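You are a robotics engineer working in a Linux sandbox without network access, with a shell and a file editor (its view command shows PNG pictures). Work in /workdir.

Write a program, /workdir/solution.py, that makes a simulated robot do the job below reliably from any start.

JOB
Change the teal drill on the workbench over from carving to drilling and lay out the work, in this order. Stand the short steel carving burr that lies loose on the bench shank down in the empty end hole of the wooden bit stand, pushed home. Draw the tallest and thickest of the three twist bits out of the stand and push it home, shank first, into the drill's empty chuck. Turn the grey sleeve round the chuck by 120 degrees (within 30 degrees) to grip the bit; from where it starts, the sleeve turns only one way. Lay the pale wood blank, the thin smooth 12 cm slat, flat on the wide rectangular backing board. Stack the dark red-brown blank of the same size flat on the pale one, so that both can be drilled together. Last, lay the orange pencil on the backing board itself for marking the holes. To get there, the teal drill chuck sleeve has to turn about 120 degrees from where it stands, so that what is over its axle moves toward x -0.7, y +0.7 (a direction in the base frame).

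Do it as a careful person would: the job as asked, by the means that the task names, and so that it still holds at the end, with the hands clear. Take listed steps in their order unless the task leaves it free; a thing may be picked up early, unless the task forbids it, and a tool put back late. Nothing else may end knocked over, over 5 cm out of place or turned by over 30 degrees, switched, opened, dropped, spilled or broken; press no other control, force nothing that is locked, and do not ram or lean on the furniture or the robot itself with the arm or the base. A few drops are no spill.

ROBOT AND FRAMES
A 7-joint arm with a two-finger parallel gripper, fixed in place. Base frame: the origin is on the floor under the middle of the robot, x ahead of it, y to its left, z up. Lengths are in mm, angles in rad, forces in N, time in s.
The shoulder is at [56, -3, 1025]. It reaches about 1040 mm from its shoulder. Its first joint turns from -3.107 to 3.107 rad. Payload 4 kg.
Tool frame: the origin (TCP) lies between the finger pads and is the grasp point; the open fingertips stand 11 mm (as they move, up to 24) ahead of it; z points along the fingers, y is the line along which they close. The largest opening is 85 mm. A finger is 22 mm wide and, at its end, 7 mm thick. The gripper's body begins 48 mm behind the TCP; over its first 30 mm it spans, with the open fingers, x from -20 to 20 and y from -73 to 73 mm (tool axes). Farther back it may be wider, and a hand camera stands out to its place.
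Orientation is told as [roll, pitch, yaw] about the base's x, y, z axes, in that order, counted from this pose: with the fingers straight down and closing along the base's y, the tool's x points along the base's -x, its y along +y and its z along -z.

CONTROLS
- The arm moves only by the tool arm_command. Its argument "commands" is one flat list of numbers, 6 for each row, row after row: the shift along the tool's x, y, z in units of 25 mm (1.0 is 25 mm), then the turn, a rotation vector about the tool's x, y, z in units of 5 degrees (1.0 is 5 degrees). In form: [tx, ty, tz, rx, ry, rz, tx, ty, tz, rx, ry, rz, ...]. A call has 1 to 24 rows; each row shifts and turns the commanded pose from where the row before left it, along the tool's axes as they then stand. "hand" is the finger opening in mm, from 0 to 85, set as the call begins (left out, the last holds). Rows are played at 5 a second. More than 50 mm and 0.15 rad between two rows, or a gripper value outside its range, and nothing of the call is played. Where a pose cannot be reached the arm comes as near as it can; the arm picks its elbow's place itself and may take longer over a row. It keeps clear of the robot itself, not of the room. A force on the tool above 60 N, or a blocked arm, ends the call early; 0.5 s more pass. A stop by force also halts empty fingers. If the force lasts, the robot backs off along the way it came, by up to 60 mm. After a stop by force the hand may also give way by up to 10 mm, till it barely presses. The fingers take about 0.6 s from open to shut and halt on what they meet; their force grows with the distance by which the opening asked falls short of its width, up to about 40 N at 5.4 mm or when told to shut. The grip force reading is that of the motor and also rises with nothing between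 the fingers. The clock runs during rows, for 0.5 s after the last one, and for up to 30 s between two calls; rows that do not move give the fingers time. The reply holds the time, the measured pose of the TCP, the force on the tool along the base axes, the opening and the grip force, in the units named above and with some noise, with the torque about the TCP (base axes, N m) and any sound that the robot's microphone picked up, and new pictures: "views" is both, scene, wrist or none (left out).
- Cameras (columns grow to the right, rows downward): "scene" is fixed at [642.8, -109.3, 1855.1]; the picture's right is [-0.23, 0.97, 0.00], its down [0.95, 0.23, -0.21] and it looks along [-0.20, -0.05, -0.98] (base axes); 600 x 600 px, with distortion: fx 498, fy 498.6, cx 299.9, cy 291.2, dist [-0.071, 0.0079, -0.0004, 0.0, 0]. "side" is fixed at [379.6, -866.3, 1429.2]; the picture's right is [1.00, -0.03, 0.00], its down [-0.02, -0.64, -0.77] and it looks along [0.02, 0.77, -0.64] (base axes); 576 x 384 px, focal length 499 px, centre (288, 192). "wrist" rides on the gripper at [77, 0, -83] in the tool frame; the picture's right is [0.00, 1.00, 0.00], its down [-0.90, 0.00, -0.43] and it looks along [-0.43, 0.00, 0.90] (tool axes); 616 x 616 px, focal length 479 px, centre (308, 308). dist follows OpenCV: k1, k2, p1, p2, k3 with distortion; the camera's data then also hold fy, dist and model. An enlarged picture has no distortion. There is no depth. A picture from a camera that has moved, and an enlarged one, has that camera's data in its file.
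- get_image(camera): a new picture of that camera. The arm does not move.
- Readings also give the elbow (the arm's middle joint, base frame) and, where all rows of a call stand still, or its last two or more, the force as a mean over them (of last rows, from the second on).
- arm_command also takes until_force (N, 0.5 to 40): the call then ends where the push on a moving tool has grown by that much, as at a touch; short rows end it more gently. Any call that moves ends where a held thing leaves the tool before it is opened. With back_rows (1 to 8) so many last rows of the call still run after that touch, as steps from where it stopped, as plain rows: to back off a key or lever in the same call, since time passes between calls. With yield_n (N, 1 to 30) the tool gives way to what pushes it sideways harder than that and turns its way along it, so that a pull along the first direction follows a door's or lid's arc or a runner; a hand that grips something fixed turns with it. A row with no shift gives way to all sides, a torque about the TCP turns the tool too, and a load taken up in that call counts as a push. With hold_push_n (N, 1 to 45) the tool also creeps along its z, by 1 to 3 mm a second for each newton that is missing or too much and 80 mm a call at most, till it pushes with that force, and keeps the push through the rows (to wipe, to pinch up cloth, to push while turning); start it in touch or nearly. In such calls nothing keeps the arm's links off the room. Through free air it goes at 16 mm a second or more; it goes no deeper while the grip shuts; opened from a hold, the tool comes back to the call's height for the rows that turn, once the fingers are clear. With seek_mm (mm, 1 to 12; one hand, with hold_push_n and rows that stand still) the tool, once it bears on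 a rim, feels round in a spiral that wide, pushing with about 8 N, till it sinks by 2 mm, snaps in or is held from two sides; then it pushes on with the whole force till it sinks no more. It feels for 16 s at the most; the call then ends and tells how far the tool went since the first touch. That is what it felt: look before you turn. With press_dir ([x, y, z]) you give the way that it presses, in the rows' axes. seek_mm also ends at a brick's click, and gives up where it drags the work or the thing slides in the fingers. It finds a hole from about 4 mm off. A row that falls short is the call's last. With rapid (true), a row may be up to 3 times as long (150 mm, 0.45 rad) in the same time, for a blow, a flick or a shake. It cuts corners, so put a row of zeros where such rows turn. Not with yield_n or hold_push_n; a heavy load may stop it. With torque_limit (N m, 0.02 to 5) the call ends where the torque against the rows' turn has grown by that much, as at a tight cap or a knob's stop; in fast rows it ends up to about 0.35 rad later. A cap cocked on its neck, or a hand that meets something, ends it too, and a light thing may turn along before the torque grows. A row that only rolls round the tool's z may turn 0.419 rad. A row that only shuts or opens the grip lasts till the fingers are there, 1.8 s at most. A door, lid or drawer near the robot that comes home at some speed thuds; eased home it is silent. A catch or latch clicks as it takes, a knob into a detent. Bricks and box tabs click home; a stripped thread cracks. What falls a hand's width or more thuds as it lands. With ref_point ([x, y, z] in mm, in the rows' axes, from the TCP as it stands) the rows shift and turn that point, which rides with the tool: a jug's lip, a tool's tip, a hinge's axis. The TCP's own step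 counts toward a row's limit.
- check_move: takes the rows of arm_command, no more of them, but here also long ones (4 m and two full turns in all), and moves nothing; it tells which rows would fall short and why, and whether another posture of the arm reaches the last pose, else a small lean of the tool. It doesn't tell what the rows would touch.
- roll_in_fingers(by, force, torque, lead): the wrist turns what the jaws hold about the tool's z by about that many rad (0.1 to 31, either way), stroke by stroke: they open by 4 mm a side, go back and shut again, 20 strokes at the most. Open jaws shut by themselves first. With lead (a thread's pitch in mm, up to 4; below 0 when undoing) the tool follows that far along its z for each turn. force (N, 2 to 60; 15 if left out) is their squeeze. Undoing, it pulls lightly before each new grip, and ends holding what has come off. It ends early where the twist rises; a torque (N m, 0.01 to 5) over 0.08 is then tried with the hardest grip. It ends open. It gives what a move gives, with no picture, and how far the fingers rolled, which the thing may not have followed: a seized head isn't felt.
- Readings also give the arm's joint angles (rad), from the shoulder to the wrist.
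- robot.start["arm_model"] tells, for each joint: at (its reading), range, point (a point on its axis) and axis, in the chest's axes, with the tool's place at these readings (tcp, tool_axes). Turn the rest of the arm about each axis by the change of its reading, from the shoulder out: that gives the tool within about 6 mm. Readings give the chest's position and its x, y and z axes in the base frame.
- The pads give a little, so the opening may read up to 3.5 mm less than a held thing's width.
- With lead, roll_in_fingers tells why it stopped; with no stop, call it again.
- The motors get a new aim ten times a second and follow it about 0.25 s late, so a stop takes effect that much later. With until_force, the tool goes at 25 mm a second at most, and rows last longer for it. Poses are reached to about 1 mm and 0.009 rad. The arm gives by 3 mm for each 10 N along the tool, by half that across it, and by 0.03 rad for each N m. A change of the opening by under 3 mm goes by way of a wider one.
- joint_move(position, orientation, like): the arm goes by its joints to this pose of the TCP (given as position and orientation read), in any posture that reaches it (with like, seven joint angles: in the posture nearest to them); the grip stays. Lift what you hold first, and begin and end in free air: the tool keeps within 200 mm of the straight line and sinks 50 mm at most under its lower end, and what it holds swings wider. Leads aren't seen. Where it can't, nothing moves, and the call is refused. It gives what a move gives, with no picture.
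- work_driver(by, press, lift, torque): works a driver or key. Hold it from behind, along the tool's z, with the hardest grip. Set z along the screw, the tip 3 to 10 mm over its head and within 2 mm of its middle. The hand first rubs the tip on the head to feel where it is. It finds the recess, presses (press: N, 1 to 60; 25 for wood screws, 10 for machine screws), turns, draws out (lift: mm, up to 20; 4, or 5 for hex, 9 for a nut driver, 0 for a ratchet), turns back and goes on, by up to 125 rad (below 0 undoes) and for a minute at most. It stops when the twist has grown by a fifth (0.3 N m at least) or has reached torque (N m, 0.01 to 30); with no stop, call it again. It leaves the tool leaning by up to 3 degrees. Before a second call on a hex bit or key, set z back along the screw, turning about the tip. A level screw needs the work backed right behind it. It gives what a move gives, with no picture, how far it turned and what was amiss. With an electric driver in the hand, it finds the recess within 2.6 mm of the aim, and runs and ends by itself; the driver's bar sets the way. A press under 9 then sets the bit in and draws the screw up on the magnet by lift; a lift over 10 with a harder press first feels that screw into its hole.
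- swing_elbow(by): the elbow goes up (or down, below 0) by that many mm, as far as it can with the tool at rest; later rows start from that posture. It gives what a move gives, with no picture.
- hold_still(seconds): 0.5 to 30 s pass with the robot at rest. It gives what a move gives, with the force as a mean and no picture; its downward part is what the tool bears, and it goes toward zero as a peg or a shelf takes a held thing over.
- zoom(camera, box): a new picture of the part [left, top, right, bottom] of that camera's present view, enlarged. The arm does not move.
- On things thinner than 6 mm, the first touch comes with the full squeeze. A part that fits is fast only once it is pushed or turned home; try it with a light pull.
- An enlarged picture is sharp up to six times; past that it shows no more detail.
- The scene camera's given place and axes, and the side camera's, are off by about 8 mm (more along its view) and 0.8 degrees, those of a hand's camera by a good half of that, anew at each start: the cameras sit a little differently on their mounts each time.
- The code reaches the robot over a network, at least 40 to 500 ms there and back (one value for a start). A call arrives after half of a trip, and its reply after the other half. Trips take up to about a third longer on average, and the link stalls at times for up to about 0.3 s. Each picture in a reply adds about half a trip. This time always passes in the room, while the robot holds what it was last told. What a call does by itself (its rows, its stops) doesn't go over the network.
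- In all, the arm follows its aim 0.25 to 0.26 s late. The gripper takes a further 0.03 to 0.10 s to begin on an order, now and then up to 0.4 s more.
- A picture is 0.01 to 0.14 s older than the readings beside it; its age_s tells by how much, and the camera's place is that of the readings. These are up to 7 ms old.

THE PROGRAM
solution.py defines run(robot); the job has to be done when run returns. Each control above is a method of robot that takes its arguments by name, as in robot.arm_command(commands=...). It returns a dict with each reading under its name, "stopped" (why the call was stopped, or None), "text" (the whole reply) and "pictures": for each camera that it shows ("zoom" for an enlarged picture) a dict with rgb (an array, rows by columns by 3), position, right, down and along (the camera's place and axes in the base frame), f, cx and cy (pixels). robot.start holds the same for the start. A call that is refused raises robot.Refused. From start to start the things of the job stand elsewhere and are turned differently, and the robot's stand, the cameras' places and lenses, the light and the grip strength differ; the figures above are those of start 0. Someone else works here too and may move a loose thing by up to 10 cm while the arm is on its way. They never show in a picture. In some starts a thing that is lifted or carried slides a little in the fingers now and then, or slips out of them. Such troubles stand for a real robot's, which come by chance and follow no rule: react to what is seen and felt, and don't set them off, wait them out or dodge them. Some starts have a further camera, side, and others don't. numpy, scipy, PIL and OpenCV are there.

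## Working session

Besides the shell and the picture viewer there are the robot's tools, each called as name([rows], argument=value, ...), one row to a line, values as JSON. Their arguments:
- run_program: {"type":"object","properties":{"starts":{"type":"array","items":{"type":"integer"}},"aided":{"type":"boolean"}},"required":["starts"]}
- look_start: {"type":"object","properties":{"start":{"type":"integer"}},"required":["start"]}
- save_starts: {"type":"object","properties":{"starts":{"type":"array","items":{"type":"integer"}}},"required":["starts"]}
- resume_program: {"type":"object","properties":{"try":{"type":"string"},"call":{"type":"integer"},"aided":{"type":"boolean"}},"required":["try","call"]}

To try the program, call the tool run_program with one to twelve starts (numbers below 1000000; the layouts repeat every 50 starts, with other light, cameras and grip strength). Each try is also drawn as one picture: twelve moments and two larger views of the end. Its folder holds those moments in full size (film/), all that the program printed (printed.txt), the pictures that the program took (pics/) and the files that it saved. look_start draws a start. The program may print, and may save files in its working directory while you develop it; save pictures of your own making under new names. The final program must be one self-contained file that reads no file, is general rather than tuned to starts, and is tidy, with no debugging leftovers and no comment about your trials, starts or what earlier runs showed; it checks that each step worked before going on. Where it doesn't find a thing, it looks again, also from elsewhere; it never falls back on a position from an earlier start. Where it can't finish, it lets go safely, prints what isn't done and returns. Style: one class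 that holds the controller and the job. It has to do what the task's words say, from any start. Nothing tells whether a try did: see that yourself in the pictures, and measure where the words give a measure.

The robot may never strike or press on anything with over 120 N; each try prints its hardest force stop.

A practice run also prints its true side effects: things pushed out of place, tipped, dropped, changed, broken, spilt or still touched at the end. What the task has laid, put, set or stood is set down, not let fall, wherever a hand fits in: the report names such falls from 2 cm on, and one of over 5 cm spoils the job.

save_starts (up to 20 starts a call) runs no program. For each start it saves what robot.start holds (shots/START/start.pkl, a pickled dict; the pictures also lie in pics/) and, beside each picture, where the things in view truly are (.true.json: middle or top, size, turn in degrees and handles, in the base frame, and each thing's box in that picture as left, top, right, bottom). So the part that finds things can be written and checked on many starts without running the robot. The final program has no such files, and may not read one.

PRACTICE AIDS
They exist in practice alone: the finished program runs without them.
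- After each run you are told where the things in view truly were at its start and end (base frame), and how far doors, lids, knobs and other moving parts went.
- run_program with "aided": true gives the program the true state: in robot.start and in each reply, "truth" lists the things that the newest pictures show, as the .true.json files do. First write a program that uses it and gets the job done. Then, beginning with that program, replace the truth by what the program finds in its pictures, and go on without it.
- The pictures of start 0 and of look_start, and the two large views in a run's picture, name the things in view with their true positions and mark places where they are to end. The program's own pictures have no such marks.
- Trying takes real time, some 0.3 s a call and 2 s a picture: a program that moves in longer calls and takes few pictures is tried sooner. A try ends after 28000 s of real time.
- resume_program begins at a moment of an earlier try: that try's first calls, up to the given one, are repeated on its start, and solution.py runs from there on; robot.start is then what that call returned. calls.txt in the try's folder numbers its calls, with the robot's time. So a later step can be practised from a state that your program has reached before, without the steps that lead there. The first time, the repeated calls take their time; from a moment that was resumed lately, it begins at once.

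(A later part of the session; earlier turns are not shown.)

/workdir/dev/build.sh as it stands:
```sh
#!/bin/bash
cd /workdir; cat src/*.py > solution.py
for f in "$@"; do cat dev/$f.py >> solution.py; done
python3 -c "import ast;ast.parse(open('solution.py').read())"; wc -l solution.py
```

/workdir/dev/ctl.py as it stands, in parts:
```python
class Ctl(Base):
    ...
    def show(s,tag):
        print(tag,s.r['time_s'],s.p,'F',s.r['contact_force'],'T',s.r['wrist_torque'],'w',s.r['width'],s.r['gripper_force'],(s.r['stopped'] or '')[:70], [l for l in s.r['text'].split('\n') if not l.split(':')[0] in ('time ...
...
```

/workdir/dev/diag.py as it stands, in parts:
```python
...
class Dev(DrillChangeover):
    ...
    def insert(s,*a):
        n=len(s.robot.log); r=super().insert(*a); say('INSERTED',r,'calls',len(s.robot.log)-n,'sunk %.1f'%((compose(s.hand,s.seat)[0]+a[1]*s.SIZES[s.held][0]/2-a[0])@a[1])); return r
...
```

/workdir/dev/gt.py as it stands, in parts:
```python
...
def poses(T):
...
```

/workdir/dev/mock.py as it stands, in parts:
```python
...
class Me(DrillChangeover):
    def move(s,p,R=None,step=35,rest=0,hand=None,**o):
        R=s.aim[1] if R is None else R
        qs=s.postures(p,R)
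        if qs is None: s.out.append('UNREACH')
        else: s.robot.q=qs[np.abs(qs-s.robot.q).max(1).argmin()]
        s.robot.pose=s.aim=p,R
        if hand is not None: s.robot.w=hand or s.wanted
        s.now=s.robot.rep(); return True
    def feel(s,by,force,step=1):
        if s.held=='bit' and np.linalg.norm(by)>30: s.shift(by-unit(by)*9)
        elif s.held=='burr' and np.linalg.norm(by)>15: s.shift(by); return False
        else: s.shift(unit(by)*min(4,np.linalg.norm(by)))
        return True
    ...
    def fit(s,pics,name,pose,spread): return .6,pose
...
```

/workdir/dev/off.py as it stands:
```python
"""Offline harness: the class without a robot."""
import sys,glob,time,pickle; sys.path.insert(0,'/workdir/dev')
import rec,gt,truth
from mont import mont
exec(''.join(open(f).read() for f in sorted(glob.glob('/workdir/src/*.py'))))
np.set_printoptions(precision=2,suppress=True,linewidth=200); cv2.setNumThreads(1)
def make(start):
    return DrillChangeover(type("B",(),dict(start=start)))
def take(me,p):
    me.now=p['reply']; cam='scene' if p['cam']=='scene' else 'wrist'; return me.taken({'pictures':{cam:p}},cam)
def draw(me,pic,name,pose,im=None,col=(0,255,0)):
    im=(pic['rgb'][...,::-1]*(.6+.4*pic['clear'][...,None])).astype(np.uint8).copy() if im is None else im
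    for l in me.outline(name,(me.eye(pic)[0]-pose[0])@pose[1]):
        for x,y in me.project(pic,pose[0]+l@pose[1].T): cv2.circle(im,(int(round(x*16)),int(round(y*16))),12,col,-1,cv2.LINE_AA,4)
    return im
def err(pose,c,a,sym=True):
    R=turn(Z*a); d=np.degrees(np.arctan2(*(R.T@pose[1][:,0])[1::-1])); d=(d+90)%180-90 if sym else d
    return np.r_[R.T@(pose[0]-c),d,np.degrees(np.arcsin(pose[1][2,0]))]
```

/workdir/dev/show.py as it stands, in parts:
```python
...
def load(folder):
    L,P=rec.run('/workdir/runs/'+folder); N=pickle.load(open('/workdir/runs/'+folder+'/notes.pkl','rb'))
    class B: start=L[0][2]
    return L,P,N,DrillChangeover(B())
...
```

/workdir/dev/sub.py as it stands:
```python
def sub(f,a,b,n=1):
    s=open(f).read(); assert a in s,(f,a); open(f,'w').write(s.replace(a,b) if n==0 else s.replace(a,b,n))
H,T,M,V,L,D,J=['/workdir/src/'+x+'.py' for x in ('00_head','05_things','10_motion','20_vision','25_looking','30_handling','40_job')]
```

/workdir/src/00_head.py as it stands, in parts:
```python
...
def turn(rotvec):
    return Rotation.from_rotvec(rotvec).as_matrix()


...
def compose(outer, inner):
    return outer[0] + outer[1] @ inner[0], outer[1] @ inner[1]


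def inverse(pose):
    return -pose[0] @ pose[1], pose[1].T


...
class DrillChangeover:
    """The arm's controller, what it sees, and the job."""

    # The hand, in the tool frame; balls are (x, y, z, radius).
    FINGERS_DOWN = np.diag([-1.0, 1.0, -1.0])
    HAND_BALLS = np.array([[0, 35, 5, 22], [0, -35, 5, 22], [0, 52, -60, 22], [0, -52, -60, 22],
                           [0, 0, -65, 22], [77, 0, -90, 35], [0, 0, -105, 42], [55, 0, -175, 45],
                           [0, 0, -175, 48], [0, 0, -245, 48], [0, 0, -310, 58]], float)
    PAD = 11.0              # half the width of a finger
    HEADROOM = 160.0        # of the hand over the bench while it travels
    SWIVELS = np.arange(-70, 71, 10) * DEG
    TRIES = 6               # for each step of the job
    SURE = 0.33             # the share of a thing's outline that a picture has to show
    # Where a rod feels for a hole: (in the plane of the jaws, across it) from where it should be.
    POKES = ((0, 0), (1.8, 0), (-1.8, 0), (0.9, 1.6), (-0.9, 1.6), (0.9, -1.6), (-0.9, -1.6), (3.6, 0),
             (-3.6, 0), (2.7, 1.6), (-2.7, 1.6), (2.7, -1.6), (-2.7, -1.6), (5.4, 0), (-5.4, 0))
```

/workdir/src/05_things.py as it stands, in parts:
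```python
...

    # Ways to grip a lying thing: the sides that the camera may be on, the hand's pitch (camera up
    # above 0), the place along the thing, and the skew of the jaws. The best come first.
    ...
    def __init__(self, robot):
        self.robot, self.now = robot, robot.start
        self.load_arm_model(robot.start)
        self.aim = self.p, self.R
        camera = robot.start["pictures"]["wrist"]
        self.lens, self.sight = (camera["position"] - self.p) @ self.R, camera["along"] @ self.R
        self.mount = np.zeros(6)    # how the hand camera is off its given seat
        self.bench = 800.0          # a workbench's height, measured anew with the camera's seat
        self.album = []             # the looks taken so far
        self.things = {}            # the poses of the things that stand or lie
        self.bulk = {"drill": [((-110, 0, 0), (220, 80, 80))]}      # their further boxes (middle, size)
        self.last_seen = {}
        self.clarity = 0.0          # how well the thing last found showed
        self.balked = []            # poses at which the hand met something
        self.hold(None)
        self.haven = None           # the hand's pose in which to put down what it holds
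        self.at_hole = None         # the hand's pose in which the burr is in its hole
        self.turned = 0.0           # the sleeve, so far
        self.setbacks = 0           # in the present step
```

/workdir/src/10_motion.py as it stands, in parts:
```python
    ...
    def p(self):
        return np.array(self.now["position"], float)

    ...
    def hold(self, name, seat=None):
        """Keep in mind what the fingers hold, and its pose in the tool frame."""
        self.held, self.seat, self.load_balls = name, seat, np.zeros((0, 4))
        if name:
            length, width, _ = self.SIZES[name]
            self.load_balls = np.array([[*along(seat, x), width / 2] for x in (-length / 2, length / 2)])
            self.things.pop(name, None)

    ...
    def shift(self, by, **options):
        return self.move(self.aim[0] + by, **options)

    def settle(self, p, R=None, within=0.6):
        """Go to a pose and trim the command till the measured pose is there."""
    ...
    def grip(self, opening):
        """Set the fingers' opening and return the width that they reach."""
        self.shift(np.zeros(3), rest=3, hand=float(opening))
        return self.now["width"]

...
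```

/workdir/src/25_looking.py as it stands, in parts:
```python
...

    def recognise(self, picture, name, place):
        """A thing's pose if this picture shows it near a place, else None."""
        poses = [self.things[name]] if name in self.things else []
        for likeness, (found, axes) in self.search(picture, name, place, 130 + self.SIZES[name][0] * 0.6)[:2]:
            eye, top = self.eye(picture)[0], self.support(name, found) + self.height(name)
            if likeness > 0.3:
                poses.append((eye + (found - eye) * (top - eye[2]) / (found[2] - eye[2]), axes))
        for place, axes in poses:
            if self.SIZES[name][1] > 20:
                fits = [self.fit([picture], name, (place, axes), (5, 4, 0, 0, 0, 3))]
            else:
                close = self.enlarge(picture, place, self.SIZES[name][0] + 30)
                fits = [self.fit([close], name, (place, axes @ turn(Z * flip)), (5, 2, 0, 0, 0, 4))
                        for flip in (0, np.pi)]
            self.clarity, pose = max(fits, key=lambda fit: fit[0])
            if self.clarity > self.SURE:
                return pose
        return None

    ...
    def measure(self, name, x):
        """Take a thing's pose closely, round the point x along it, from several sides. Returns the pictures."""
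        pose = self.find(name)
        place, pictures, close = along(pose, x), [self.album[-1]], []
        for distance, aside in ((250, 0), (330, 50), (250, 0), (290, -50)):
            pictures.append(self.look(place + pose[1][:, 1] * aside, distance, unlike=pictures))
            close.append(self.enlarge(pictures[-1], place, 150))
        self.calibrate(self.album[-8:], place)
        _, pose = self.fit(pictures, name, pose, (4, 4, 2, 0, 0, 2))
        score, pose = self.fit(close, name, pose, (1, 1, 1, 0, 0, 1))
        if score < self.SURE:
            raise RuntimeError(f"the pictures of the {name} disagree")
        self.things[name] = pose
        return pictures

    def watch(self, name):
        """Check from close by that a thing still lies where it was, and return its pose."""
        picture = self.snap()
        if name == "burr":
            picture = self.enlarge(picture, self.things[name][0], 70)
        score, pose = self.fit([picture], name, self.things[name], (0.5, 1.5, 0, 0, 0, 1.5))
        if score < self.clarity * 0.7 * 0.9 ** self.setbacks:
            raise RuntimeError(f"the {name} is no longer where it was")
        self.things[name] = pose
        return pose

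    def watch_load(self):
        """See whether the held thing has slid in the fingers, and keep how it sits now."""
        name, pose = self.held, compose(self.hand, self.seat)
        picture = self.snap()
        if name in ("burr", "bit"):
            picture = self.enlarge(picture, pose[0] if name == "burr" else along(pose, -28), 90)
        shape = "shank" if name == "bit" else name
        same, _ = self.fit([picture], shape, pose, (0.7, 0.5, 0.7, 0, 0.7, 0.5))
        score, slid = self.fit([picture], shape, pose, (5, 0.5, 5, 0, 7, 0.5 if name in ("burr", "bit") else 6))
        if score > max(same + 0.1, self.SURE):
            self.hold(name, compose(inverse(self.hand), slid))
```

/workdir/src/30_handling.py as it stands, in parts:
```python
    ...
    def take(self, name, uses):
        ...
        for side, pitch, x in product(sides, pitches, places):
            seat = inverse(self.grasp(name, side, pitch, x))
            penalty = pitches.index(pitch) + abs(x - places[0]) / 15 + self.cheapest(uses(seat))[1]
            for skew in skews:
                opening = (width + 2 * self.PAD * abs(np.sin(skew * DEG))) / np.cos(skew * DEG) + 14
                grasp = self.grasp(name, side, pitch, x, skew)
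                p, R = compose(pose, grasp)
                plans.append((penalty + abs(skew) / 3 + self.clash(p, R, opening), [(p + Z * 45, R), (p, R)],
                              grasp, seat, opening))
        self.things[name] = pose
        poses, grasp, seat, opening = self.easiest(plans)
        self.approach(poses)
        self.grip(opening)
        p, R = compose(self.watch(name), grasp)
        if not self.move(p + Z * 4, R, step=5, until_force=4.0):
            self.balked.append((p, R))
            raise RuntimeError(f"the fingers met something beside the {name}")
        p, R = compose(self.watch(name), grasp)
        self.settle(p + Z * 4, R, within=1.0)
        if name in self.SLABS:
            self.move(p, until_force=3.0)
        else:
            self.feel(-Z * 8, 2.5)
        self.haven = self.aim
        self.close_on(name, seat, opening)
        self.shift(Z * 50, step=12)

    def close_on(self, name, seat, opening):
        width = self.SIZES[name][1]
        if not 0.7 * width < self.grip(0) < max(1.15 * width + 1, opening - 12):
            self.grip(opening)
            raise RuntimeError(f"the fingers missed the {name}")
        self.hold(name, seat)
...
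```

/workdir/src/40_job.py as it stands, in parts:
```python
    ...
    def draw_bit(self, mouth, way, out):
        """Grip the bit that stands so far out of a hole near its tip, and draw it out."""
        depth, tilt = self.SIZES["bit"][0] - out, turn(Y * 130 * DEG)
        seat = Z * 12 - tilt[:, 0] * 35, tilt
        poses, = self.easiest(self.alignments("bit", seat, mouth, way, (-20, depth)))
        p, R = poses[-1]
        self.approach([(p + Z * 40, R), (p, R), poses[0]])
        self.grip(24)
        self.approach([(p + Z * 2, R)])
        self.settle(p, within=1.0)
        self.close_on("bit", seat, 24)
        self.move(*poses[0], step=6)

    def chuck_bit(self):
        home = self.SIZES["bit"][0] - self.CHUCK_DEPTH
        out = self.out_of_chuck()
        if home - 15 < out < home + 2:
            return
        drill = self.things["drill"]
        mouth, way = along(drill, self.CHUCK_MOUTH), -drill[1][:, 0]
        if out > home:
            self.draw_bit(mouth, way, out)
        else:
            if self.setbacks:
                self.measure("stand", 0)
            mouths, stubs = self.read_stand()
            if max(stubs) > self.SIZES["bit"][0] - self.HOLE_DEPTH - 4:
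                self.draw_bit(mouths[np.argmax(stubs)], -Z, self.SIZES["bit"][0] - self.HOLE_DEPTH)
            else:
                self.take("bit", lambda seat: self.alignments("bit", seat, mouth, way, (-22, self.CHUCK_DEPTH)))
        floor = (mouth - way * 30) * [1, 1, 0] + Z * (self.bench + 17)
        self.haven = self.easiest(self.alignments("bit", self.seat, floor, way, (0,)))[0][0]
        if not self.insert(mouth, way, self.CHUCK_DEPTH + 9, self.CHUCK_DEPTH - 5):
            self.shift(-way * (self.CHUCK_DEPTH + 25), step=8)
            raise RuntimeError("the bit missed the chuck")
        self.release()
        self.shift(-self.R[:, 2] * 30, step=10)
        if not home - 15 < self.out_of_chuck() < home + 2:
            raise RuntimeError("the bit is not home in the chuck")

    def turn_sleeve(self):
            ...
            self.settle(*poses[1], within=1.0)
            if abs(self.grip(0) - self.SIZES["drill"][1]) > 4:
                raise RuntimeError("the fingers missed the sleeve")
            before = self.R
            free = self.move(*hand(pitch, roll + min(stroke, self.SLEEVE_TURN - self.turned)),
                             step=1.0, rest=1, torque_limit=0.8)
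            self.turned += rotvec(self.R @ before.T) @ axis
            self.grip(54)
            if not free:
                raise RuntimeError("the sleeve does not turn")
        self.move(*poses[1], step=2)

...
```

View /tmp/v/o.png

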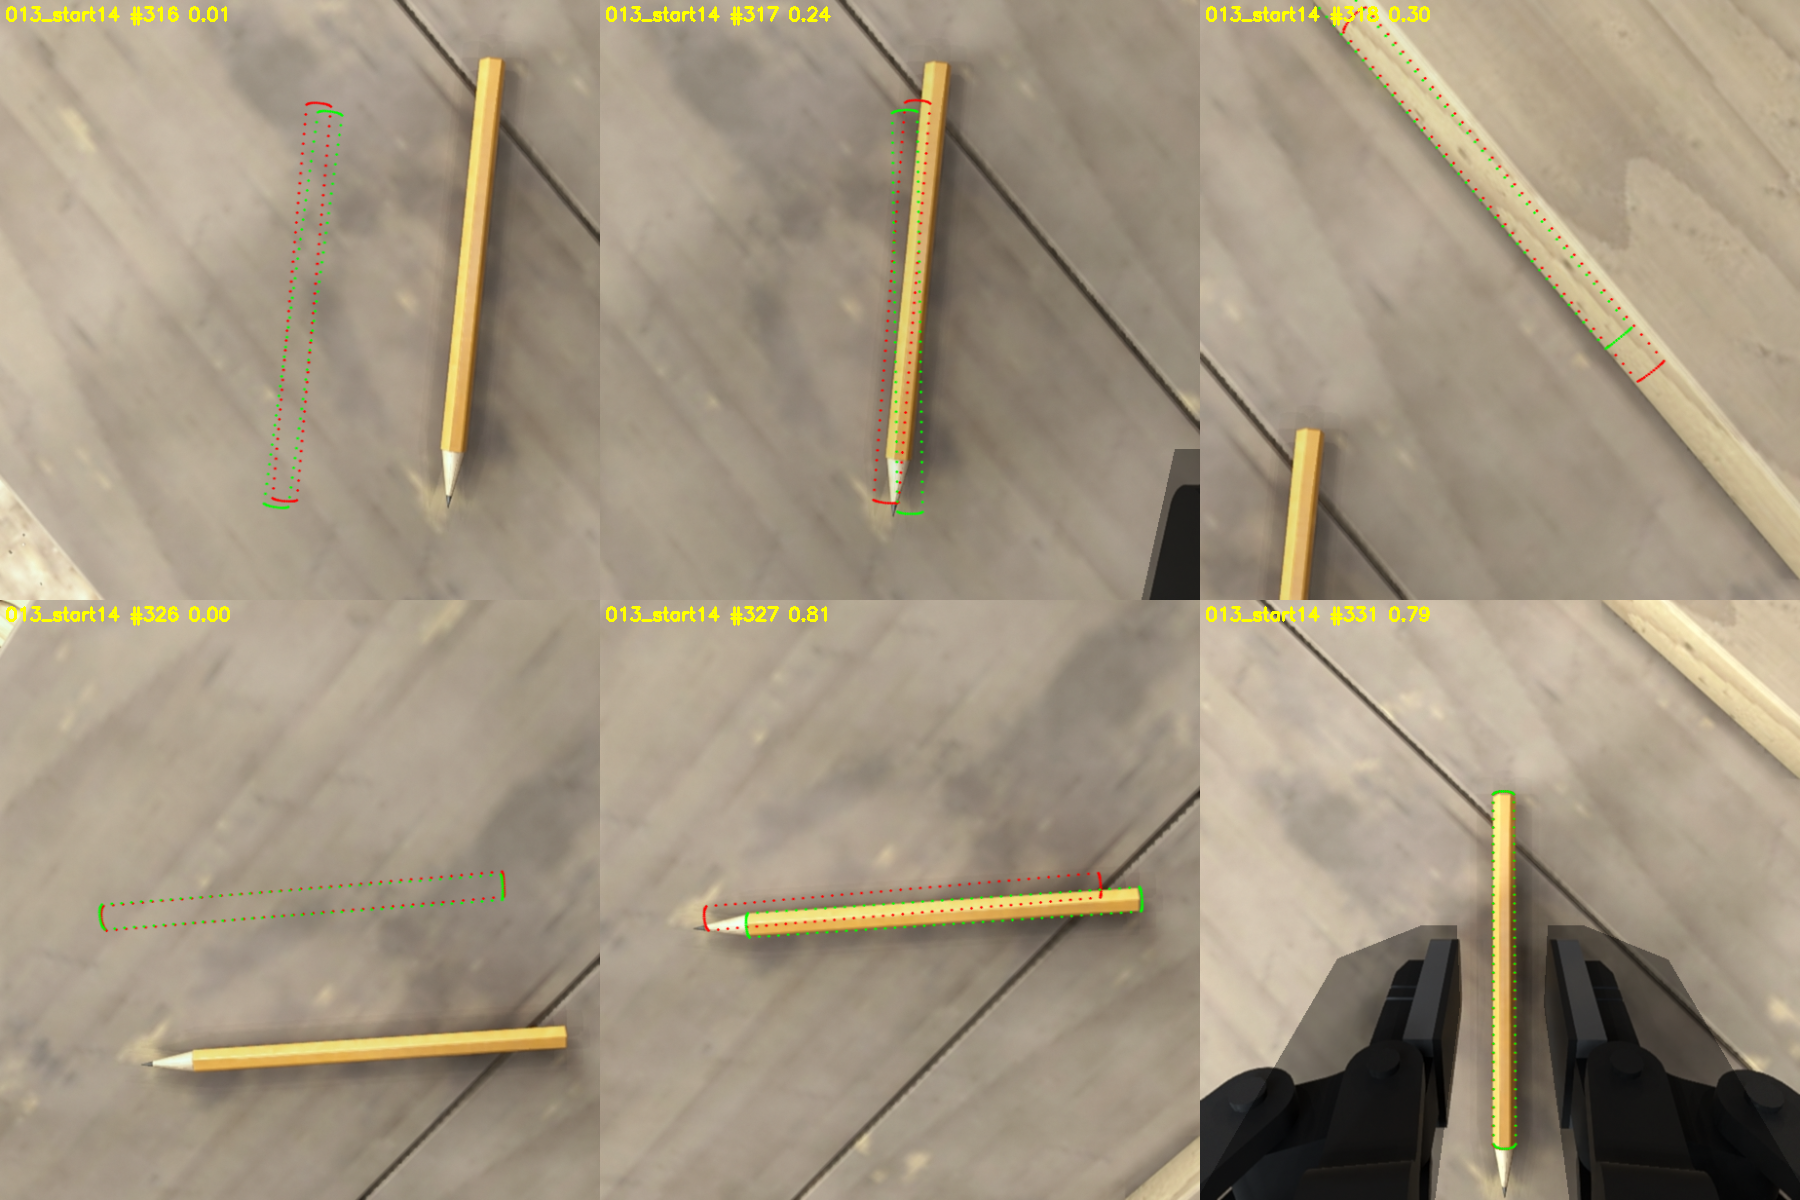

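```bash
cd /workdir && python3 - <<'E'
import pickle,glob,collections,numpy as np
D=collections.defaultdict(list)
for f in sorted(glob.glob('runs/01[03]_start*/notes.pkl')):
    for n in pickle.load(open(f,'rb')): D[(n[2],n[4])].append(n[5])
for k in sorted(D): print(k,len(D[k]),' '.join('%d'%round(100*x) for x in sorted(D[k])[:22]),'..%d'%(100*max(D[k])))
E
```

```text
('board', (5, 4, 0, 0, 0, 3)) 20 63 65 65 65 65 69 70 70 71 71 72 72 72 73 73 73 74 76 77 77 ..76
('board', (5, 4, 1, 0, 0, 3)) 4 73 77 77 78 ..77
('burr', (0.5, 1.5, 0, 0, 0, 1.5)) 12 59 59 61 62 62 64 64 65 65 66 67 69 ..69
('burr', (0.7, 0.5, 0.7, 0, 0.7, 0.5)) 10 54 55 60 60 62 65 67 68 69 70 ..70
('burr', (2, 2, 0.3, 0, 0, 2)) 8 58 59 62 63 64 65 65 68 ..67
('burr', (5, 0.5, 5, 0, 7, 0.5)) 10 56 61 62 62 68 70 71 71 72 73 ..73
('burr', (5, 2, 0, 0, 0, 4)) 26 12 12 14 15 15 15 17 17 18 19 34 50 51 52 55 56 56 57 58 59 60 61 ..65
('burr', (5, 2, 0.5, 0, 0, 4)) 16 11 11 12 14 14 17 19 46 54 57 57 58 58 60 60 62 ..62
('dark blank', (0.5, 1.5, 0, 0, 0, 1.5)) 27 33 38 40 51 51 51 51 52 52 52 54 55 59 59 60 61 61 61 62 63 63 65 ..69
('dark blank', (0.7, 0.5, 0.7, 0, 0.7, 0.5)) 9 25 67 71 75 77 82 83 84 87 ..87
('dark blank', (2, 2, 0.3, 0, 0, 2)) 7 1 80 80 83 84 84 86 ..86
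('dark blank', (5, 0.5, 5, 0, 7, 6)) 9 65 71 74 77 80 87 88 88 88 ..88
('dark blank', (5, 4, 0, 0, 0, 3)) 34 73 74 74 76 77 78 78 78 78 79 79 79 80 80 80 80 80 80 81 81 81 81 ..82
('dark blank', (5, 4, 1, 0, 0, 3)) 12 1 80 80 80 80 81 81 81 82 82 82 83 ..83
('drill', (1, 1, 1, 0, 0, 1)) 19 56 56 59 59 60 60 60 60 60 61 61 61 61 61 61 62 62 63 63 ..63
('drill', (4, 4, 2, 0, 0, 2)) 19 52 52 53 53 54 54 55 56 57 57 58 58 59 59 59 60 60 61 62 ..61
('drill', (5, 4, 0, 0, 0, 3)) 18 56 57 57 58 59 59 60 60 62 62 62 62 63 63 63 64 66 66 ..66
('drill', (5, 4, 1, 0, 0, 3)) 11 54 57 58 59 59 59 60 60 60 63 64 ..64
('pale blank', (0.5, 1.5, 0, 0, 0, 1.5)) 39 39 41 41 44 45 45 46 46 47 48 49 49 51 51 52 52 52 54 55 56 58 59 ..71
('pale blank', (0.7, 0.5, 0.7, 0, 0.7, 0.5)) 9 61 69 70 70 70 70 72 72 77 ..76
('pale blank', (2, 2, 0.3, 0, 0, 2)) 8 68 70 75 75 77 78 80 81 ..80
('pale blank', (5, 0.5, 5, 0, 7, 6)) 9 67 69 70 70 72 73 73 76 79 ..78
('pale blank', (5, 4, 0, 0, 0, 3)) 34 71 71 72 73 73 75 76 77 78 79 80 80 81 81 81 81 82 82 82 82 82 83 ..85
('pale blank', (5, 4, 1, 0, 0, 3)) 8 75 78 81 83 83 83 85 85 ..85
('pencil', (0.5, 1.5, 0, 0, 0, 1.5)) 18 3 20 78 78 78 79 79 81 81 84 85 90 91 91 91 93 94 96 ..96
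('pencil', (0.7, 0.5, 0.7, 0, 0.7, 0.5)) 9 30 82 82 86 87 89 90 91 92 ..91
('pencil', (2, 2, 0.3, 0, 0, 2)) 6 80 85 92 92 93 93 ..93
('pencil', (5, 0.5, 5, 0, 7, 6)) 9 49 84 85 86 86 91 91 92 93 ..92
('pencil', (5, 2, 0, 0, 0, 4)) 52 0 0 1 1 17 17 24 24 30 30 72 72 75 75 75 75 76 76 76 76 76 76 ..87
('pencil', (5, 2, 0.5, 0, 0, 4)) 18 54 56 56 56 57 57 73 75 78 81 82 90 91 92 93 93 94 94 ..93
('shank', (0.7, 0.5, 0.7, 0, 0.7, 0.5)) 9 55 67 71 72 73 73 76 76 79 ..79
('shank', (5, 0.5, 5, 0, 7, 0.5)) 9 68 69 71 72 75 76 78 79 80 ..79
('stand', (1, 1, 0, 0, 0, 0.5)) 20 54 56 57 57 57 58 59 60 60 60 60 60 61 62 63 63 64 65 65 66 ..65
('stand', (1, 1, 1, 0, 0, 1)) 10 52 53 54 55 56 57 57 57 58 62 ..62
('stand', (4, 4, 2, 0, 0, 2)) 10 56 56 56 57 57 58 59 59 60 60 ..60
('stand', (5, 4, 0, 0, 0, 3)) 12 46 48 54 55 55 57 59 60 60 60 62 63 ..62
('stand', (5, 4, 1, 0, 0, 3)) 8 57 58 59 59 60 62 64 64 ..63
```

```bash
cd /workdir/dev && cat > /tmp/p.py <<'E'
from sub import *
sub(T,'''    SURE = 0.33             # the share of a thing's outline that a picture has to show
''','')
sub(T,'''    # Ways to grip''','''    # The share of a thing's outline that a picture has to show.
    SURE = {"board": 0.45, "pale blank": 0.5, "dark blank": 0.5, "stand": 0.35, "pencil": 0.5, "burr": 0.38,
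            "bit": 0.35, "drill": 0.35}
    # How far a held thing is off its seat, as a spread (see fit): as gripped, and after a slide.
    SLIDES = {
        "burr": ((3, 0.5, 0.5, 0, 1, 0.5), (6, 0.5, 3, 0, 7, 0.5)),
        "bit": ((0.7, 0.5, 0.5, 0, 4, 0.5), (6, 0.5, 4, 0, 7, 0.5)),
        "pale blank": ((2, 0.5, 1, 0, 0.5, 0.5), (4, 0.5, 6, 0, 1.5, 0.5)),
        "dark blank": ((2, 0.5, 1, 0, 0.5, 0.5), (4, 0.5, 6, 0, 1.5, 0.5)),
        "pencil": ((1, 0.5, 0.5, 0, 2, 1), (5, 0.5, 3, 0, 8, 3)),
    }

    # Ways to grip''')
sub(T,'''        self.clarity = 0.0          # how well the thing last found showed
''','')
sub(L,'''    def recognise(self''','''    def sure(self, name):
        """The score that a thing's fit has to reach; a little less after each setback."""
        return self.SURE[name] * 0.95 ** self.setbacks

    def recognise(self''')
sub(L,'''                fits = [self.fit([close], name, (place, axes @ turn(Z * flip)), (5, 2, 0, 0, 0, 4))
                        for flip in (0, np.pi)]
            self.clarity, pose = max(fits, key=lambda fit: fit[0])
            if self.clarity > self.SURE:
''','''                fits = [self.fit([close], name, (place + axes[:, 1] * aside, axes @ turn(Z * flip)),
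                                 (6, 2, 0, 0, 0, 4)) for aside, flip in product((0, 4, -4), (0, np.pi))]
            score, pose = max(fits, key=lambda fit: fit[0])
            if score > self.sure(name):
''')
sub(L,'''        if score < self.SURE:
            raise RuntimeError(f"the pictures''','''        if score < self.sure(name):
            raise RuntimeError(f"the pictures''')
sub(L,'''        score, pose = self.fit([picture], name, self.things[name], (0.5, 1.5, 0, 0, 0, 1.5))
        if score < self.clarity * 0.7 * 0.9 ** self.setbacks:
            raise RuntimeError(f"the {name} is no longer where it was")
        self.things[name] = pose
        return pose
''','''        score, (place, axes) = self.fit([picture], name, self.things[name], (0.5, 1.5, 1, 0, 0, 1.5))
        if score < self.sure(name):
            raise RuntimeError(f"the {name} is no longer where it was")
        self.things[name] = np.r_[place[:2], self.things[name][0][2]], axes
        return self.things[name]
''')
sub(L,'''        shape = "shank" if name == "bit" else name
        same, _ = self.fit([picture], shape, pose, (0.7, 0.5, 0.7, 0, 0.7, 0.5))
        score, slid = self.fit([picture], shape, pose, (5, 0.5, 5, 0, 7, 0.5 if name in ("burr", "bit") else 6))
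        if score > max(same + 0.1, self.SURE):
            self.hold(name, compose(inverse(self.hand), slid))
''','''        pivot, least = (Z * 18 - self.seat[0]) @ self.seat[1][:, 0], self.sure(name)
        for spread in self.SLIDES[name]:
            score, seen = self.fit([picture], "shank" if name == "bit" else name, pose, spread, pivot)
            if score > least:
                self.hold(name, compose(inverse(self.hand), seen))
                least = score + 0.08
''')
sub(J,'score < self.SURE:','score < self.sure("stand"):')
sub(J,'seat = Z * 12 - tilt','seat = Z * 17 - tilt')
sub(J,'(self.bench + 17)','(self.bench + 13)')
sub(J,'self.close_on("bit", seat, 24)','self.close_on("bit", seat)')
sub(J,'''            if not free:
''','''            if not free:
                self.balked.append(poses[-1])
''')
sub(D,'''                              grasp, seat, opening))''','''                              grasp, seat, opening, skew))''')
sub(D,'poses, grasp, seat, opening = self','poses, grasp, seat, opening, skew = self')
sub(D,'''        self.settle(p + Z * 4, R, within=1.0)
        if name in self.SLABS:
            self.move(p, until_force=3.0)
        else:
            self.feel(-Z * 8, 2.5)
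        self.haven = self.aim
        self.close_on(name, seat, opening)
        self.shift(Z * 50, step=12)

    def close_on(self, name, seat, opening):
        width = self.SIZES[name][1]
        if not 0.7 * width < self.grip(0) < max(1.15 * width + 1, opening - 12):
            self.grip(opening)
''','''        for squaring in (True, False) if skew else (False,):
            self.settle(p + Z * 4, R, within=1.0)
            if name in self.SLABS:
                self.move(p, until_force=3.0)
            else:
                self.feel(-Z * 8, 2.5)
            if squaring:    # a first grip only turns the thing square to the jaws
                self.grip(0)
                self.grip(width + 14)
        self.haven = self.aim
        self.close_on(name, seat)
        self.shift(Z * 50, step=12)

    def close_on(self, name, seat):
        width = self.SIZES[name][1]
        if not 0.7 * width < self.grip(0) < 1.15 * width + 1:
''')
E
python3 -c "import sys;sys.path.insert(0,'.');exec(open('/tmp/p.py').read())"; grep -n "clarity\|SURE" ../src/*.py mock.py; cat mock.py
```

```text
../src/00_head.py:86:    SURE = 0.33             # the share of a thing's outline that a picture has to show
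../src/05_things.py:70:        self.clarity = 0.0          # how well the thing last found showed
../src/25_looking.py:72:            self.clarity, pose = max(fits, key=lambda fit: fit[0])
../src/25_looking.py:73:            if self.clarity > self.SURE:
../src/25_looking.py:107:        if score < self.SURE:
../src/25_looking.py:118:        if score < self.clarity * 0.7 * 0.9 ** self.setbacks:
../src/25_looking.py:132:        if score > max(same + 0.1, self.SURE):
../src/40_job.py:10:        if score < self.SURE:
"""Planning test with a kinematic stand-in for the robot (no physics, true poses)."""
import sys; sys.path.insert(0,'/workdir/dev')
from off import *
import traceback
class Bot:
    class Refused(Exception): pass
    def __init__(s,st): s.start=st; s.w=85.; s.q=np.array(st['joint angles']); s.n=0; s.minlow=1e9
    def rep(s,stop=None):
        p,R=s.pose; s.n+=1
        return dict(position=p,orientation=Rotation.from_matrix(R@s.me.FINGERS_DOWN).as_euler('xyz'),width=s.w,gripper_force=0,stopped=stop,contact_force=[0,0,0],**{'joint angles':s.q})
    def arm_command(s,commands,hand=None,until_force=None,**k):
        p,R=s.pose=s.me.aim if s.__dict__.get('sync',1) else s.pose
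        for r in np.reshape(commands,(-1,6)):
            assert np.linalg.norm(r[:3])*25<=50 and np.linalg.norm(r[3:])*5*DEG<=.15
        return s.rep()
    def joint_move(s,position,orientation,like):
        s.pose=np.array(position),Rotation.from_euler('xyz',orientation).as_matrix()@s.me.FINGERS_DOWN; s.q=np.array(like); return s.rep()
class Me(DrillChangeover):
    def move(s,p,R=None,step=35,rest=0,hand=None,**o):
        R=s.aim[1] if R is None else R
        qs=s.postures(p,R)
        if qs is None: s.out.append('UNREACH')
        else: s.robot.q=qs[np.abs(qs-s.robot.q).max(1).argmin()]
        s.robot.pose=s.aim=p,R
        if hand is not None: s.robot.w=hand or s.wanted
        s.now=s.robot.rep(); return True
    def feel(s,by,force,step=1):
        if s.held=='bit' and np.linalg.norm(by)>30: s.shift(by-unit(by)*9)
        elif s.held=='burr' and np.linalg.norm(by)>15: s.shift(by); return False
        else: s.shift(unit(by)*min(4,np.linalg.norm(by)))
        return True
    def snap(s,camera='wrist'): return dict(hand=s.R,along=s.R@s.sight)
    def enlarge(s,*a): return None
    def calibrate(s,*a): pass
    def guesses(s,name): yield s.G[name][0]
    def recognise(s,pic,name,place): return s.G[name]
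    def fit(s,pics,name,pose,spread): return .6,pose
    def stub(s,pic,foot,way):
        if way[2]>.9: return [22,72,62,52][int(round(((foot-s.G['stand'][0])@s.G['stand'][1][:,0]+42)/28))]
        return 64 if s.inserted else 0
    def watch_load(s): pass
    inserted=False
    def close_on(s,name,seat,opening):
        s.wanted=s.SIZES[name][1]; super().close_on(name,seat,opening)
        s.out.append('%s[r%d lean%d op%d c%.0f]'%(name[:4],np.hypot(*(s.p-s.shoulder)[:2]),np.degrees(np.arccos(min(1,-s.R[2,2]))),opening,s.clash(s.p,s.R,opening)))
    def release(s):
        name=s.held; pose=super().release(); B=s.G['board']; d=(pose[0]-B[0])@B[1]
        if name=='bit': s.inserted=True; s.wanted=42; s.out.append('roll%d'%np.degrees(np.arcsin(s.R[2,1])))
        elif name=='burr': s.out.append('az%d'%(np.degrees(bearing(-s.R[:,2]@B[1]))%360))
        else: s.G[name]=pose; s.out.append('@(%d,%d,%d)c%.0f'%(d[0],d[1],(np.degrees(bearing(pose[1][:,0]@B[1]))+90.5)%180-90,s.clash(s.p,s.R,s.robot.w) ))
        return pose
    def attempt(s,step):
        try: s.let_go(); step(); return True
        except Exception as e:
            s.out.append('FAIL %s %s'%(step.__name__,e))
            if not isinstance(e,RuntimeError): traceback.print_exc()
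def go(n,jit=0):
    st=truth.start(n); b=Bot(st); me=Me(b); b.me=me; b.pose=me.aim; me.out=[]; G=gt.poses(truth.truth(n)); rng=np.random.default_rng(n+jit)
    me.G={{'pale':'pale blank','dark':'dark blank','chuck':'drill'}.get(k,k):(c+(9*Z if k in('pale','dark') else 0)-(heading(a)*43 if k=='chuck' else 0),turn(Z*a)) for k,(c,a) in G.items()}
    if jit:
        for k in ('burr','pale blank','dark blank','pencil'): me.G[k]=me.G[k][0]+heading(rng.uniform(0,7))*70,me.G[k][1]
    t=time.time(); import io,contextlib
    with contextlib.redirect_stdout(io.StringIO()): me.run()
    print(n,' '.join(me.out),'%.0fs'%(time.time()-t),flush=True)
if __name__=='__main__':
    for n in eval(sys.argv[1]): go(n,int(sys.argv[2]) if len(sys.argv)>2 else 0)Traceback (most recent call last):
  File "<string>", line 1, in <module>
    import sys;sys.path.insert(0,'.');exec(open('/tmp/p.py').read())
                                      ~~~~^^^^^^^^^^^^^^^^^^^^^^^^^^
  File "<string>", line 2, in <module>
  File "/workdir/dev/sub.py", line 2, in sub
    s=open(f).read(); assert a in s,(f,a); open(f,'w').write(s.replace(a,b) if n==0 else s.replace(a,b,n))
                             ^^^^^^
AssertionError: ('/workdir/src/05_things.py', "    SURE = 0.33             # the share of a thing's outline that a picture has to show\n")
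```

```bash
cd /workdir/dev && sed -i "0,/sub(T,'''    SURE = 0.33/s//sub(H,'''    SURE = 0.33/" /tmp/p.py && python3 -c "import sys;sys.path.insert(0,'.');exec(open('/tmp/p.py').read())"; grep -n "clarity\|SURE" ../src/*.py; sed -i 's/def close_on(s,name,seat,opening):/def close_on(s,name,seat):/; s/s.wanted=s.SIZES\[name\]\[1\]; super().close_on(name,seat,opening)/opening=s.robot.w; s.wanted=s.SIZES[name][1]; super().close_on(name,seat)/; s/def fit(s,pics,name,pose,spread): return .6,pose/def fit(s,pics,name,pose,spread,pivot=0): return .7,pose/; s/^    inserted=False/    inserted=False; wanted=20/' mock.py; (OMP_NUM_THREADS=1 python3 mock.py 'range(0,20)' 1 > /tmp/m1.txt 2>&1 &  OMP_NUM_THREADS=1 python3 mock.py 'range(20,40)' 1 > /tmp/m2.txt 2>&1; wait); cat /tmp/m1.txt /tmp/m2.txt | cut -c1-260
```

```text
../src/05_things.py:49:    SURE = {"board": 0.45, "pale blank": 0.5, "dark blank": 0.5, "stand": 0.35, "pencil": 0.5, "burr": 0.38,
../src/25_looking.py:60:        return self.SURE[name] * 0.95 ** self.setbacks
0 burr[r357 lean6 op20 c0] az170 bit[r441 lean40 op24 c1] roll0 pale[r414 lean0 op59 c0] @(-100,0,0)c0 dark[r721 lean15 op59 c0] @(-100,0,0)c0 penc[r604 lean15 op21 c0] @(60,0,0)c0 2s
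1 burr[r300 lean6 op20 c0] az170 bit[r441 lean40 op24 c1] roll0 pale[r243 lean30 op59 c0] @(-100,-19,0)c0 dark[r632 lean15 op59 c22] @(-100,-19,0)c0 penc[r449 lean0 op21 c0] @(40,0,-19)c0 2s
2 burr[r365 lean6 op20 c0] az175 bit[r490 lean39 op24 c1] roll-5 pale[r446 lean0 op59 c0] @(-100,0,0)c0 dark[r775 lean30 op59 c0] @(-100,0,0)c0 penc[r841 lean45 op21 c0] @(60,0,0)c0 2s
3 burr[r430 lean15 op20 c0] az175 bit[r539 lean39 op24 c1] roll-25 pale[r473 lean15 op59 c0] @(-100,0,0)c0 dark[r588 lean15 op59 c0] @(-100,0,0)c0 penc[r677 lean30 op21 c0] @(60,0,-19)c0 1s
4 burr[r746 lean15 op20 c0] az115 bit[r666 lean39 op24 c1] roll5 pale[r500 lean0 op59 c0] @(100,0,0)c0 dark[r417 lean0 op59 c0] @(100,0,0)c0 penc[r646 lean15 op21 c0] @(-60,0,0)c0 2s
5 burr[r441 lean15 op20 c0] az185 bit[r502 lean39 op24 c1] roll-14 pale[r501 lean0 op59 c0] @(-100,0,0)c0 dark[r648 lean0 op59 c0] @(-100,0,0)c0 penc[r579 lean30 op21 c0] @(60,0,-19)c0 2s
6 burr[r416 lean15 op20 c0] az185 bit[r454 lean39 op24 c1] roll-14 pale[r425 lean0 op59 c0] @(-100,20,0)c0 dark[r574 lean0 op59 c0] @(-100,20,0)c0 penc[r799 lean29 op21 c0] @(60,0,0)c0 2s
7 burr[r299 lean8 op20 c0] az175 bit[r454 lean39 op24 c1] roll-14 pale[r522 lean45 op59 c2] @(-100,0,0)c0 dark[r658 lean15 op59 c0] @(-100,0,0)c0 penc[r889 lean45 op21 c0] @(60,0,0)c0 2s
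8 burr[r376 lean15 op20 c0] az185 bit[r454 lean39 op24 c1] roll-14 pale[r560 lean0 op59 c0] @(-100,20,0)c0 dark[r647 lean0 op59 c0] @(-100,20,0)c0 penc[r813 lean45 op21 c0] @(60,0,0)c0 2s
9 burr[r376 lean8 op20 c0] az175 bit[r490 lean39 op24 c1] roll-5 pale[r358 lean0 op59 c0] @(-100,0,0)c0 dark[r775 lean30 op59 c0] @(-100,0,0)c0 penc[r563 lean15 op21 c0] @(60,0,-19)c0 2s
10 burr[r349 lean6 op20 c0] az175 bit[r490 lean39 op24 c1] roll-5 pale[r543 lean0 op59 c0] @(-100,0,0)c0 dark[r650 lean15 op59 c0] @(-100,0,0)c0 penc[r754 lean30 op21 c0] @(60,0,-19)c0 2s
11 burr[r336 lean6 op20 c0] az175 bit[r490 lean39 op24 c1] roll-5 pale[r423 lean0 op59 c0] @(-100,0,0)c0 dark[r517 lean0 op59 c0] @(-100,0,0)c0 penc[r672 lean29 op21 c0] @(60,20,0)c0 2s
12 burr[r418 lean15 op20 c0] az175 bit[r490 lean39 op24 c1] roll-5 pale[r525 lean0 op59 c0] @(-100,0,0)c0 dark[r752 lean15 op59 c0] @(-100,0,0)c0 penc[r498 lean30 op21 c0] @(60,0,-19)c0 2s
13 burr[r440 lean15 op20 c1] az185 bit[r502 lean39 op24 c1] roll-14 pale[r324 lean0 op59 c0] @(-100,0,0)c0 dark[r766 lean30 op59 c0] @(-100,0,0)c0 penc[r649 lean30 op21 c0] @(60,0,-19)c0 2s
14 burr[r519 lean15 op20 c0] az175 bit[r539 lean39 op24 c1] roll-14 pale[r581 lean0 op59 c0] @(-100,19,0)c0 dark[r669 lean0 op59 c0] @(-100,19,0)c0 penc[r602 lean30 op21 c0] @(60,0,-19)c0 2s
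15 burr[r406 lean15 op20 c0] az175 bit[r441 lean39 op24 c1] roll-5 pale[r512 lean0 op59 c0] @(-100,0,0)c0 dark[r403 lean0 op59 c0] @(-100,0,0)c0 penc[r659 lean15 op21 c0] @(60,0,-19)c0 2s
16 burr[r427 lean15 op20 c0] az175 bit[r490 lean39 op24 c1] roll-5 pale[r365 lean0 op59 c0] @(-100,0,0)c0 dark[r540 lean0 op59 c0] @(-100,0,0)c0 penc[r639 lean15 op21 c0] @(60,0,-19)c0 2s
17 burr[r386 lean12 op20 c0] az175 bit[r490 lean39 op24 c1] roll-5 pale[r508 lean0 op59 c0] @(-100,0,0)c0 dark[r491 lean0 op59 c0] @(-100,0,0)c0 penc[r821 lean45 op21 c0] @(60,0,0)c0 2s
18 burr[r397 lean12 op20 c0] az175 bit[r490 lean39 op24 c1] roll-5 pale[r478 lean0 op59 c0] @(-100,0,0)c0 dark[r544 lean0 op59 c0] @(-100,0,0)c0 penc[r672 lean15 op21 c0] @(60,0,-19)c0 2s
19 burr[r292 lean6 op20 c0] az175 bit[r441 lean39 op24 c1] roll-5 pale[r352 lean0 op59 c0] @(-100,0,0)c0 dark[r552 lean0 op59 c0] @(-100,0,0)c0 penc[r609 lean15 op21 c0] @(60,0,-19)c0 2s
20 burr[r397 lean24 op20 c9] az175 bit[r441 lean39 op24 c1] roll-5 pale[r523 lean29 op59 c2] @(-100,0,0)c0 dark[r611 lean0 op59 c0] @(-100,0,0)c0 penc[r692 lean14 op21 c0] @(60,0,-19)c0 2s
21 burr[r347 lean8 op20 c0] az170 bit[r492 lean40 op24 c1] roll-9 pale[r401 lean0 op59 c0] @(-100,0,0)c0 dark[r598 lean0 op59 c1] @(-100,0,0)c0 penc[r653 lean15 op21 c0] @(60,0,0)c0 2s
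22 burr[r469 lean15 op20 c0] az175 bit[r490 lean39 op24 c1] roll-5 pale[r438 lean0 op59 c3] @(-100,0,0)c0 dark[r441 lean0 op59 c0] @(-100,0,0)c0 penc[r667 lean30 op21 c0] @(60,20,0)c0 2s
23 burr[r306 lean12 op20 c0] az175 bit[r441 lean39 op24 c1] roll-5 pale[r287 lean15 op59 c0] @(-100,0,0)c0 dark[r532 lean0 op59 c0] @(-100,0,0)c0 penc[r609 lean15 op21 c9] @(60,0,0)c0 2s
24 burr[r340 lean6 op20 c0] az175 bit[r490 lean39 op24 c1] roll-5 pale[r404 lean0 op59 c0] @(-100,0,0)c0 dark[r445 lean0 op59 c0] @(-100,0,0)c0 penc[r619 lean15 op21 c0] @(60,0,-19)c0 2s
25 burr[r429 lean15 op20 c0] az175 bit[r490 lean39 op24 c1] roll-5 pale[r398 lean0 op59 c0] @(-100,0,0)c0 dark[r574 lean0 op59 c0] @(-100,0,0)c0 penc[r516 lean15 op21 c0] @(60,0,-19)c0 2s
26 burr[r470 lean15 op20 c0] az185 bit[r502 lean39 op24 c1] roll-14 pale[r550 lean30 op59 c4] @(-100,0,0)c0 dark[r380 lean0 op59 c0] @(-100,0,0)c0 penc[r555 lean30 op21 c0] @(60,0,-19)c0 1s
27 burr[r377 lean8 op20 c0] az175 bit[r441 lean39 op24 c1] roll-5 pale[r453 lean0 op59 c0] @(-100,0,0)c0 dark[r567 lean0 op59 c0] @(-100,0,0)c0 penc[r681 lean15 op21 c0] @(60,0,-19)c0 1s
28 burr[r380 lean8 op20 c0] az175 bit[r490 lean39 op24 c1] roll-5 pale[r421 lean15 op59 c2] @(-100,0,0)c0 dark[r538 lean0 op59 c0] @(-100,0,0)c0 penc[r592 lean14 op21 c0] @(60,0,-19)c0 1s
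29 burr[r356 lean8 op20 c0] az170 bit[r492 lean40 op24 c1] roll-9 pale[r283 lean14 op59 c0] @(-100,0,0)c0 dark[r715 lean14 op59 c0] @(-100,0,0)c0 penc[r459 lean14 op21 c0] @(60,0,0)c0 1s
30 burr[r409 lean15 op20 c0] az185 bit[r502 lean39 op24 c1] roll-14 pale[r463 lean0 op59 c0] @(-100,0,0)c0 dark[r632 lean0 op59 c0] @(-100,0,0)c0 penc[r765 lean45 op21 c0] @(60,0,0)c0 1s
31 burr[r340 lean6 op20 c0] az175 bit[r490 lean39 op24 c1] roll-5 pale[r438 lean0 op59 c0] @(-100,0,0)c0 dark[r527 lean0 op59 c0] @(-100,0,0)c0 penc[r650 lean15 op21 c0] @(60,0,-19)c0 1s
32 burr[r322 lean12 op20 c0] az170 bit[r441 lean40 op24 c1] roll0 pale[r358 lean0 op59 c0] @(-100,0,0)c0 dark[r626 lean0 op59 c0] @(-100,0,0)c0 penc[r738 lean30 op21 c0] @(60,0,0)c0 1s
33 burr[r401 lean24 op20 c6] az170 bit[r441 lean40 op24 c1] roll0 pale[r353 lean0 op59 c0] @(-100,0,0)c0 dark[r546 lean0 op59 c0] @(-100,0,0)c0 penc[r652 lean15 op21 c0] @(60,0,0)c0 1s
34 burr[r345 lean6 op20 c0] az170 bit[r492 lean40 op24 c1] roll-9 pale[r554 lean0 op59 c0] @(-100,0,0)c0 dark[r686 lean14 op59 c0] @(-100,0,0)c0 penc[r868 lean45 op21 c0] @(60,0,0)c0 2s
35 burr[r385 lean8 op20 c0] az175 bit[r539 lean39 op24 c1] roll-25 pale[r440 lean15 op59 c0] @(-100,0,0)c0 dark[r720 lean30 op59 c5] @(-100,0,0)c0 penc[r684 lean30 op21 c0] @(60,0,-19)c0 2s
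36 burr[r405 lean14 op20 c0] az184 bit[r495 lean39 op24 c1] roll-15 pale[r472 lean0 op59 c0] @(-100,0,0)c0 dark[r698 lean15 op59 c0] @(-100,0,0)c0 penc[r828 lean45 op21 c0] @(60,0,0)c0 2s
37 burr[r419 lean15 op20 c0] az185 bit[r502 lean39 op24 c1] roll-14 pale[r340 lean0 op59 c0] @(-100,0,0)c0 dark[r868 lean45 op59 c0] @(-100,0,0)c0 penc[r785 lean45 op21 c0] @(60,0,0)c0 1s
38 burr[r426 lean15 op20 c0] az185 bit[r502 lean39 op24 c1] roll-14 pale[r444 lean0 op59 c0] @(-100,0,0)c0 dark[r589 lean0 op59 c0] @(-100,0,0)c0 penc[r723 lean29 op21 c0] @(60,0,-19)c0 1s
39 burr[r329 lean6 op20 c0] az175 bit[r385 lean39 op24 c1] roll-5 pale[r398 lean0 op59 c0] @(-100,0,0)c0 dark[r362 lean0 op59 c0] @(-100,0,0)c0 penc[r702 lean15 op21 c0] @(60,0,0)c0 1s
```

```bash
cd /workdir && dev/build.sh diag
```

```text
1213 solution.py
```

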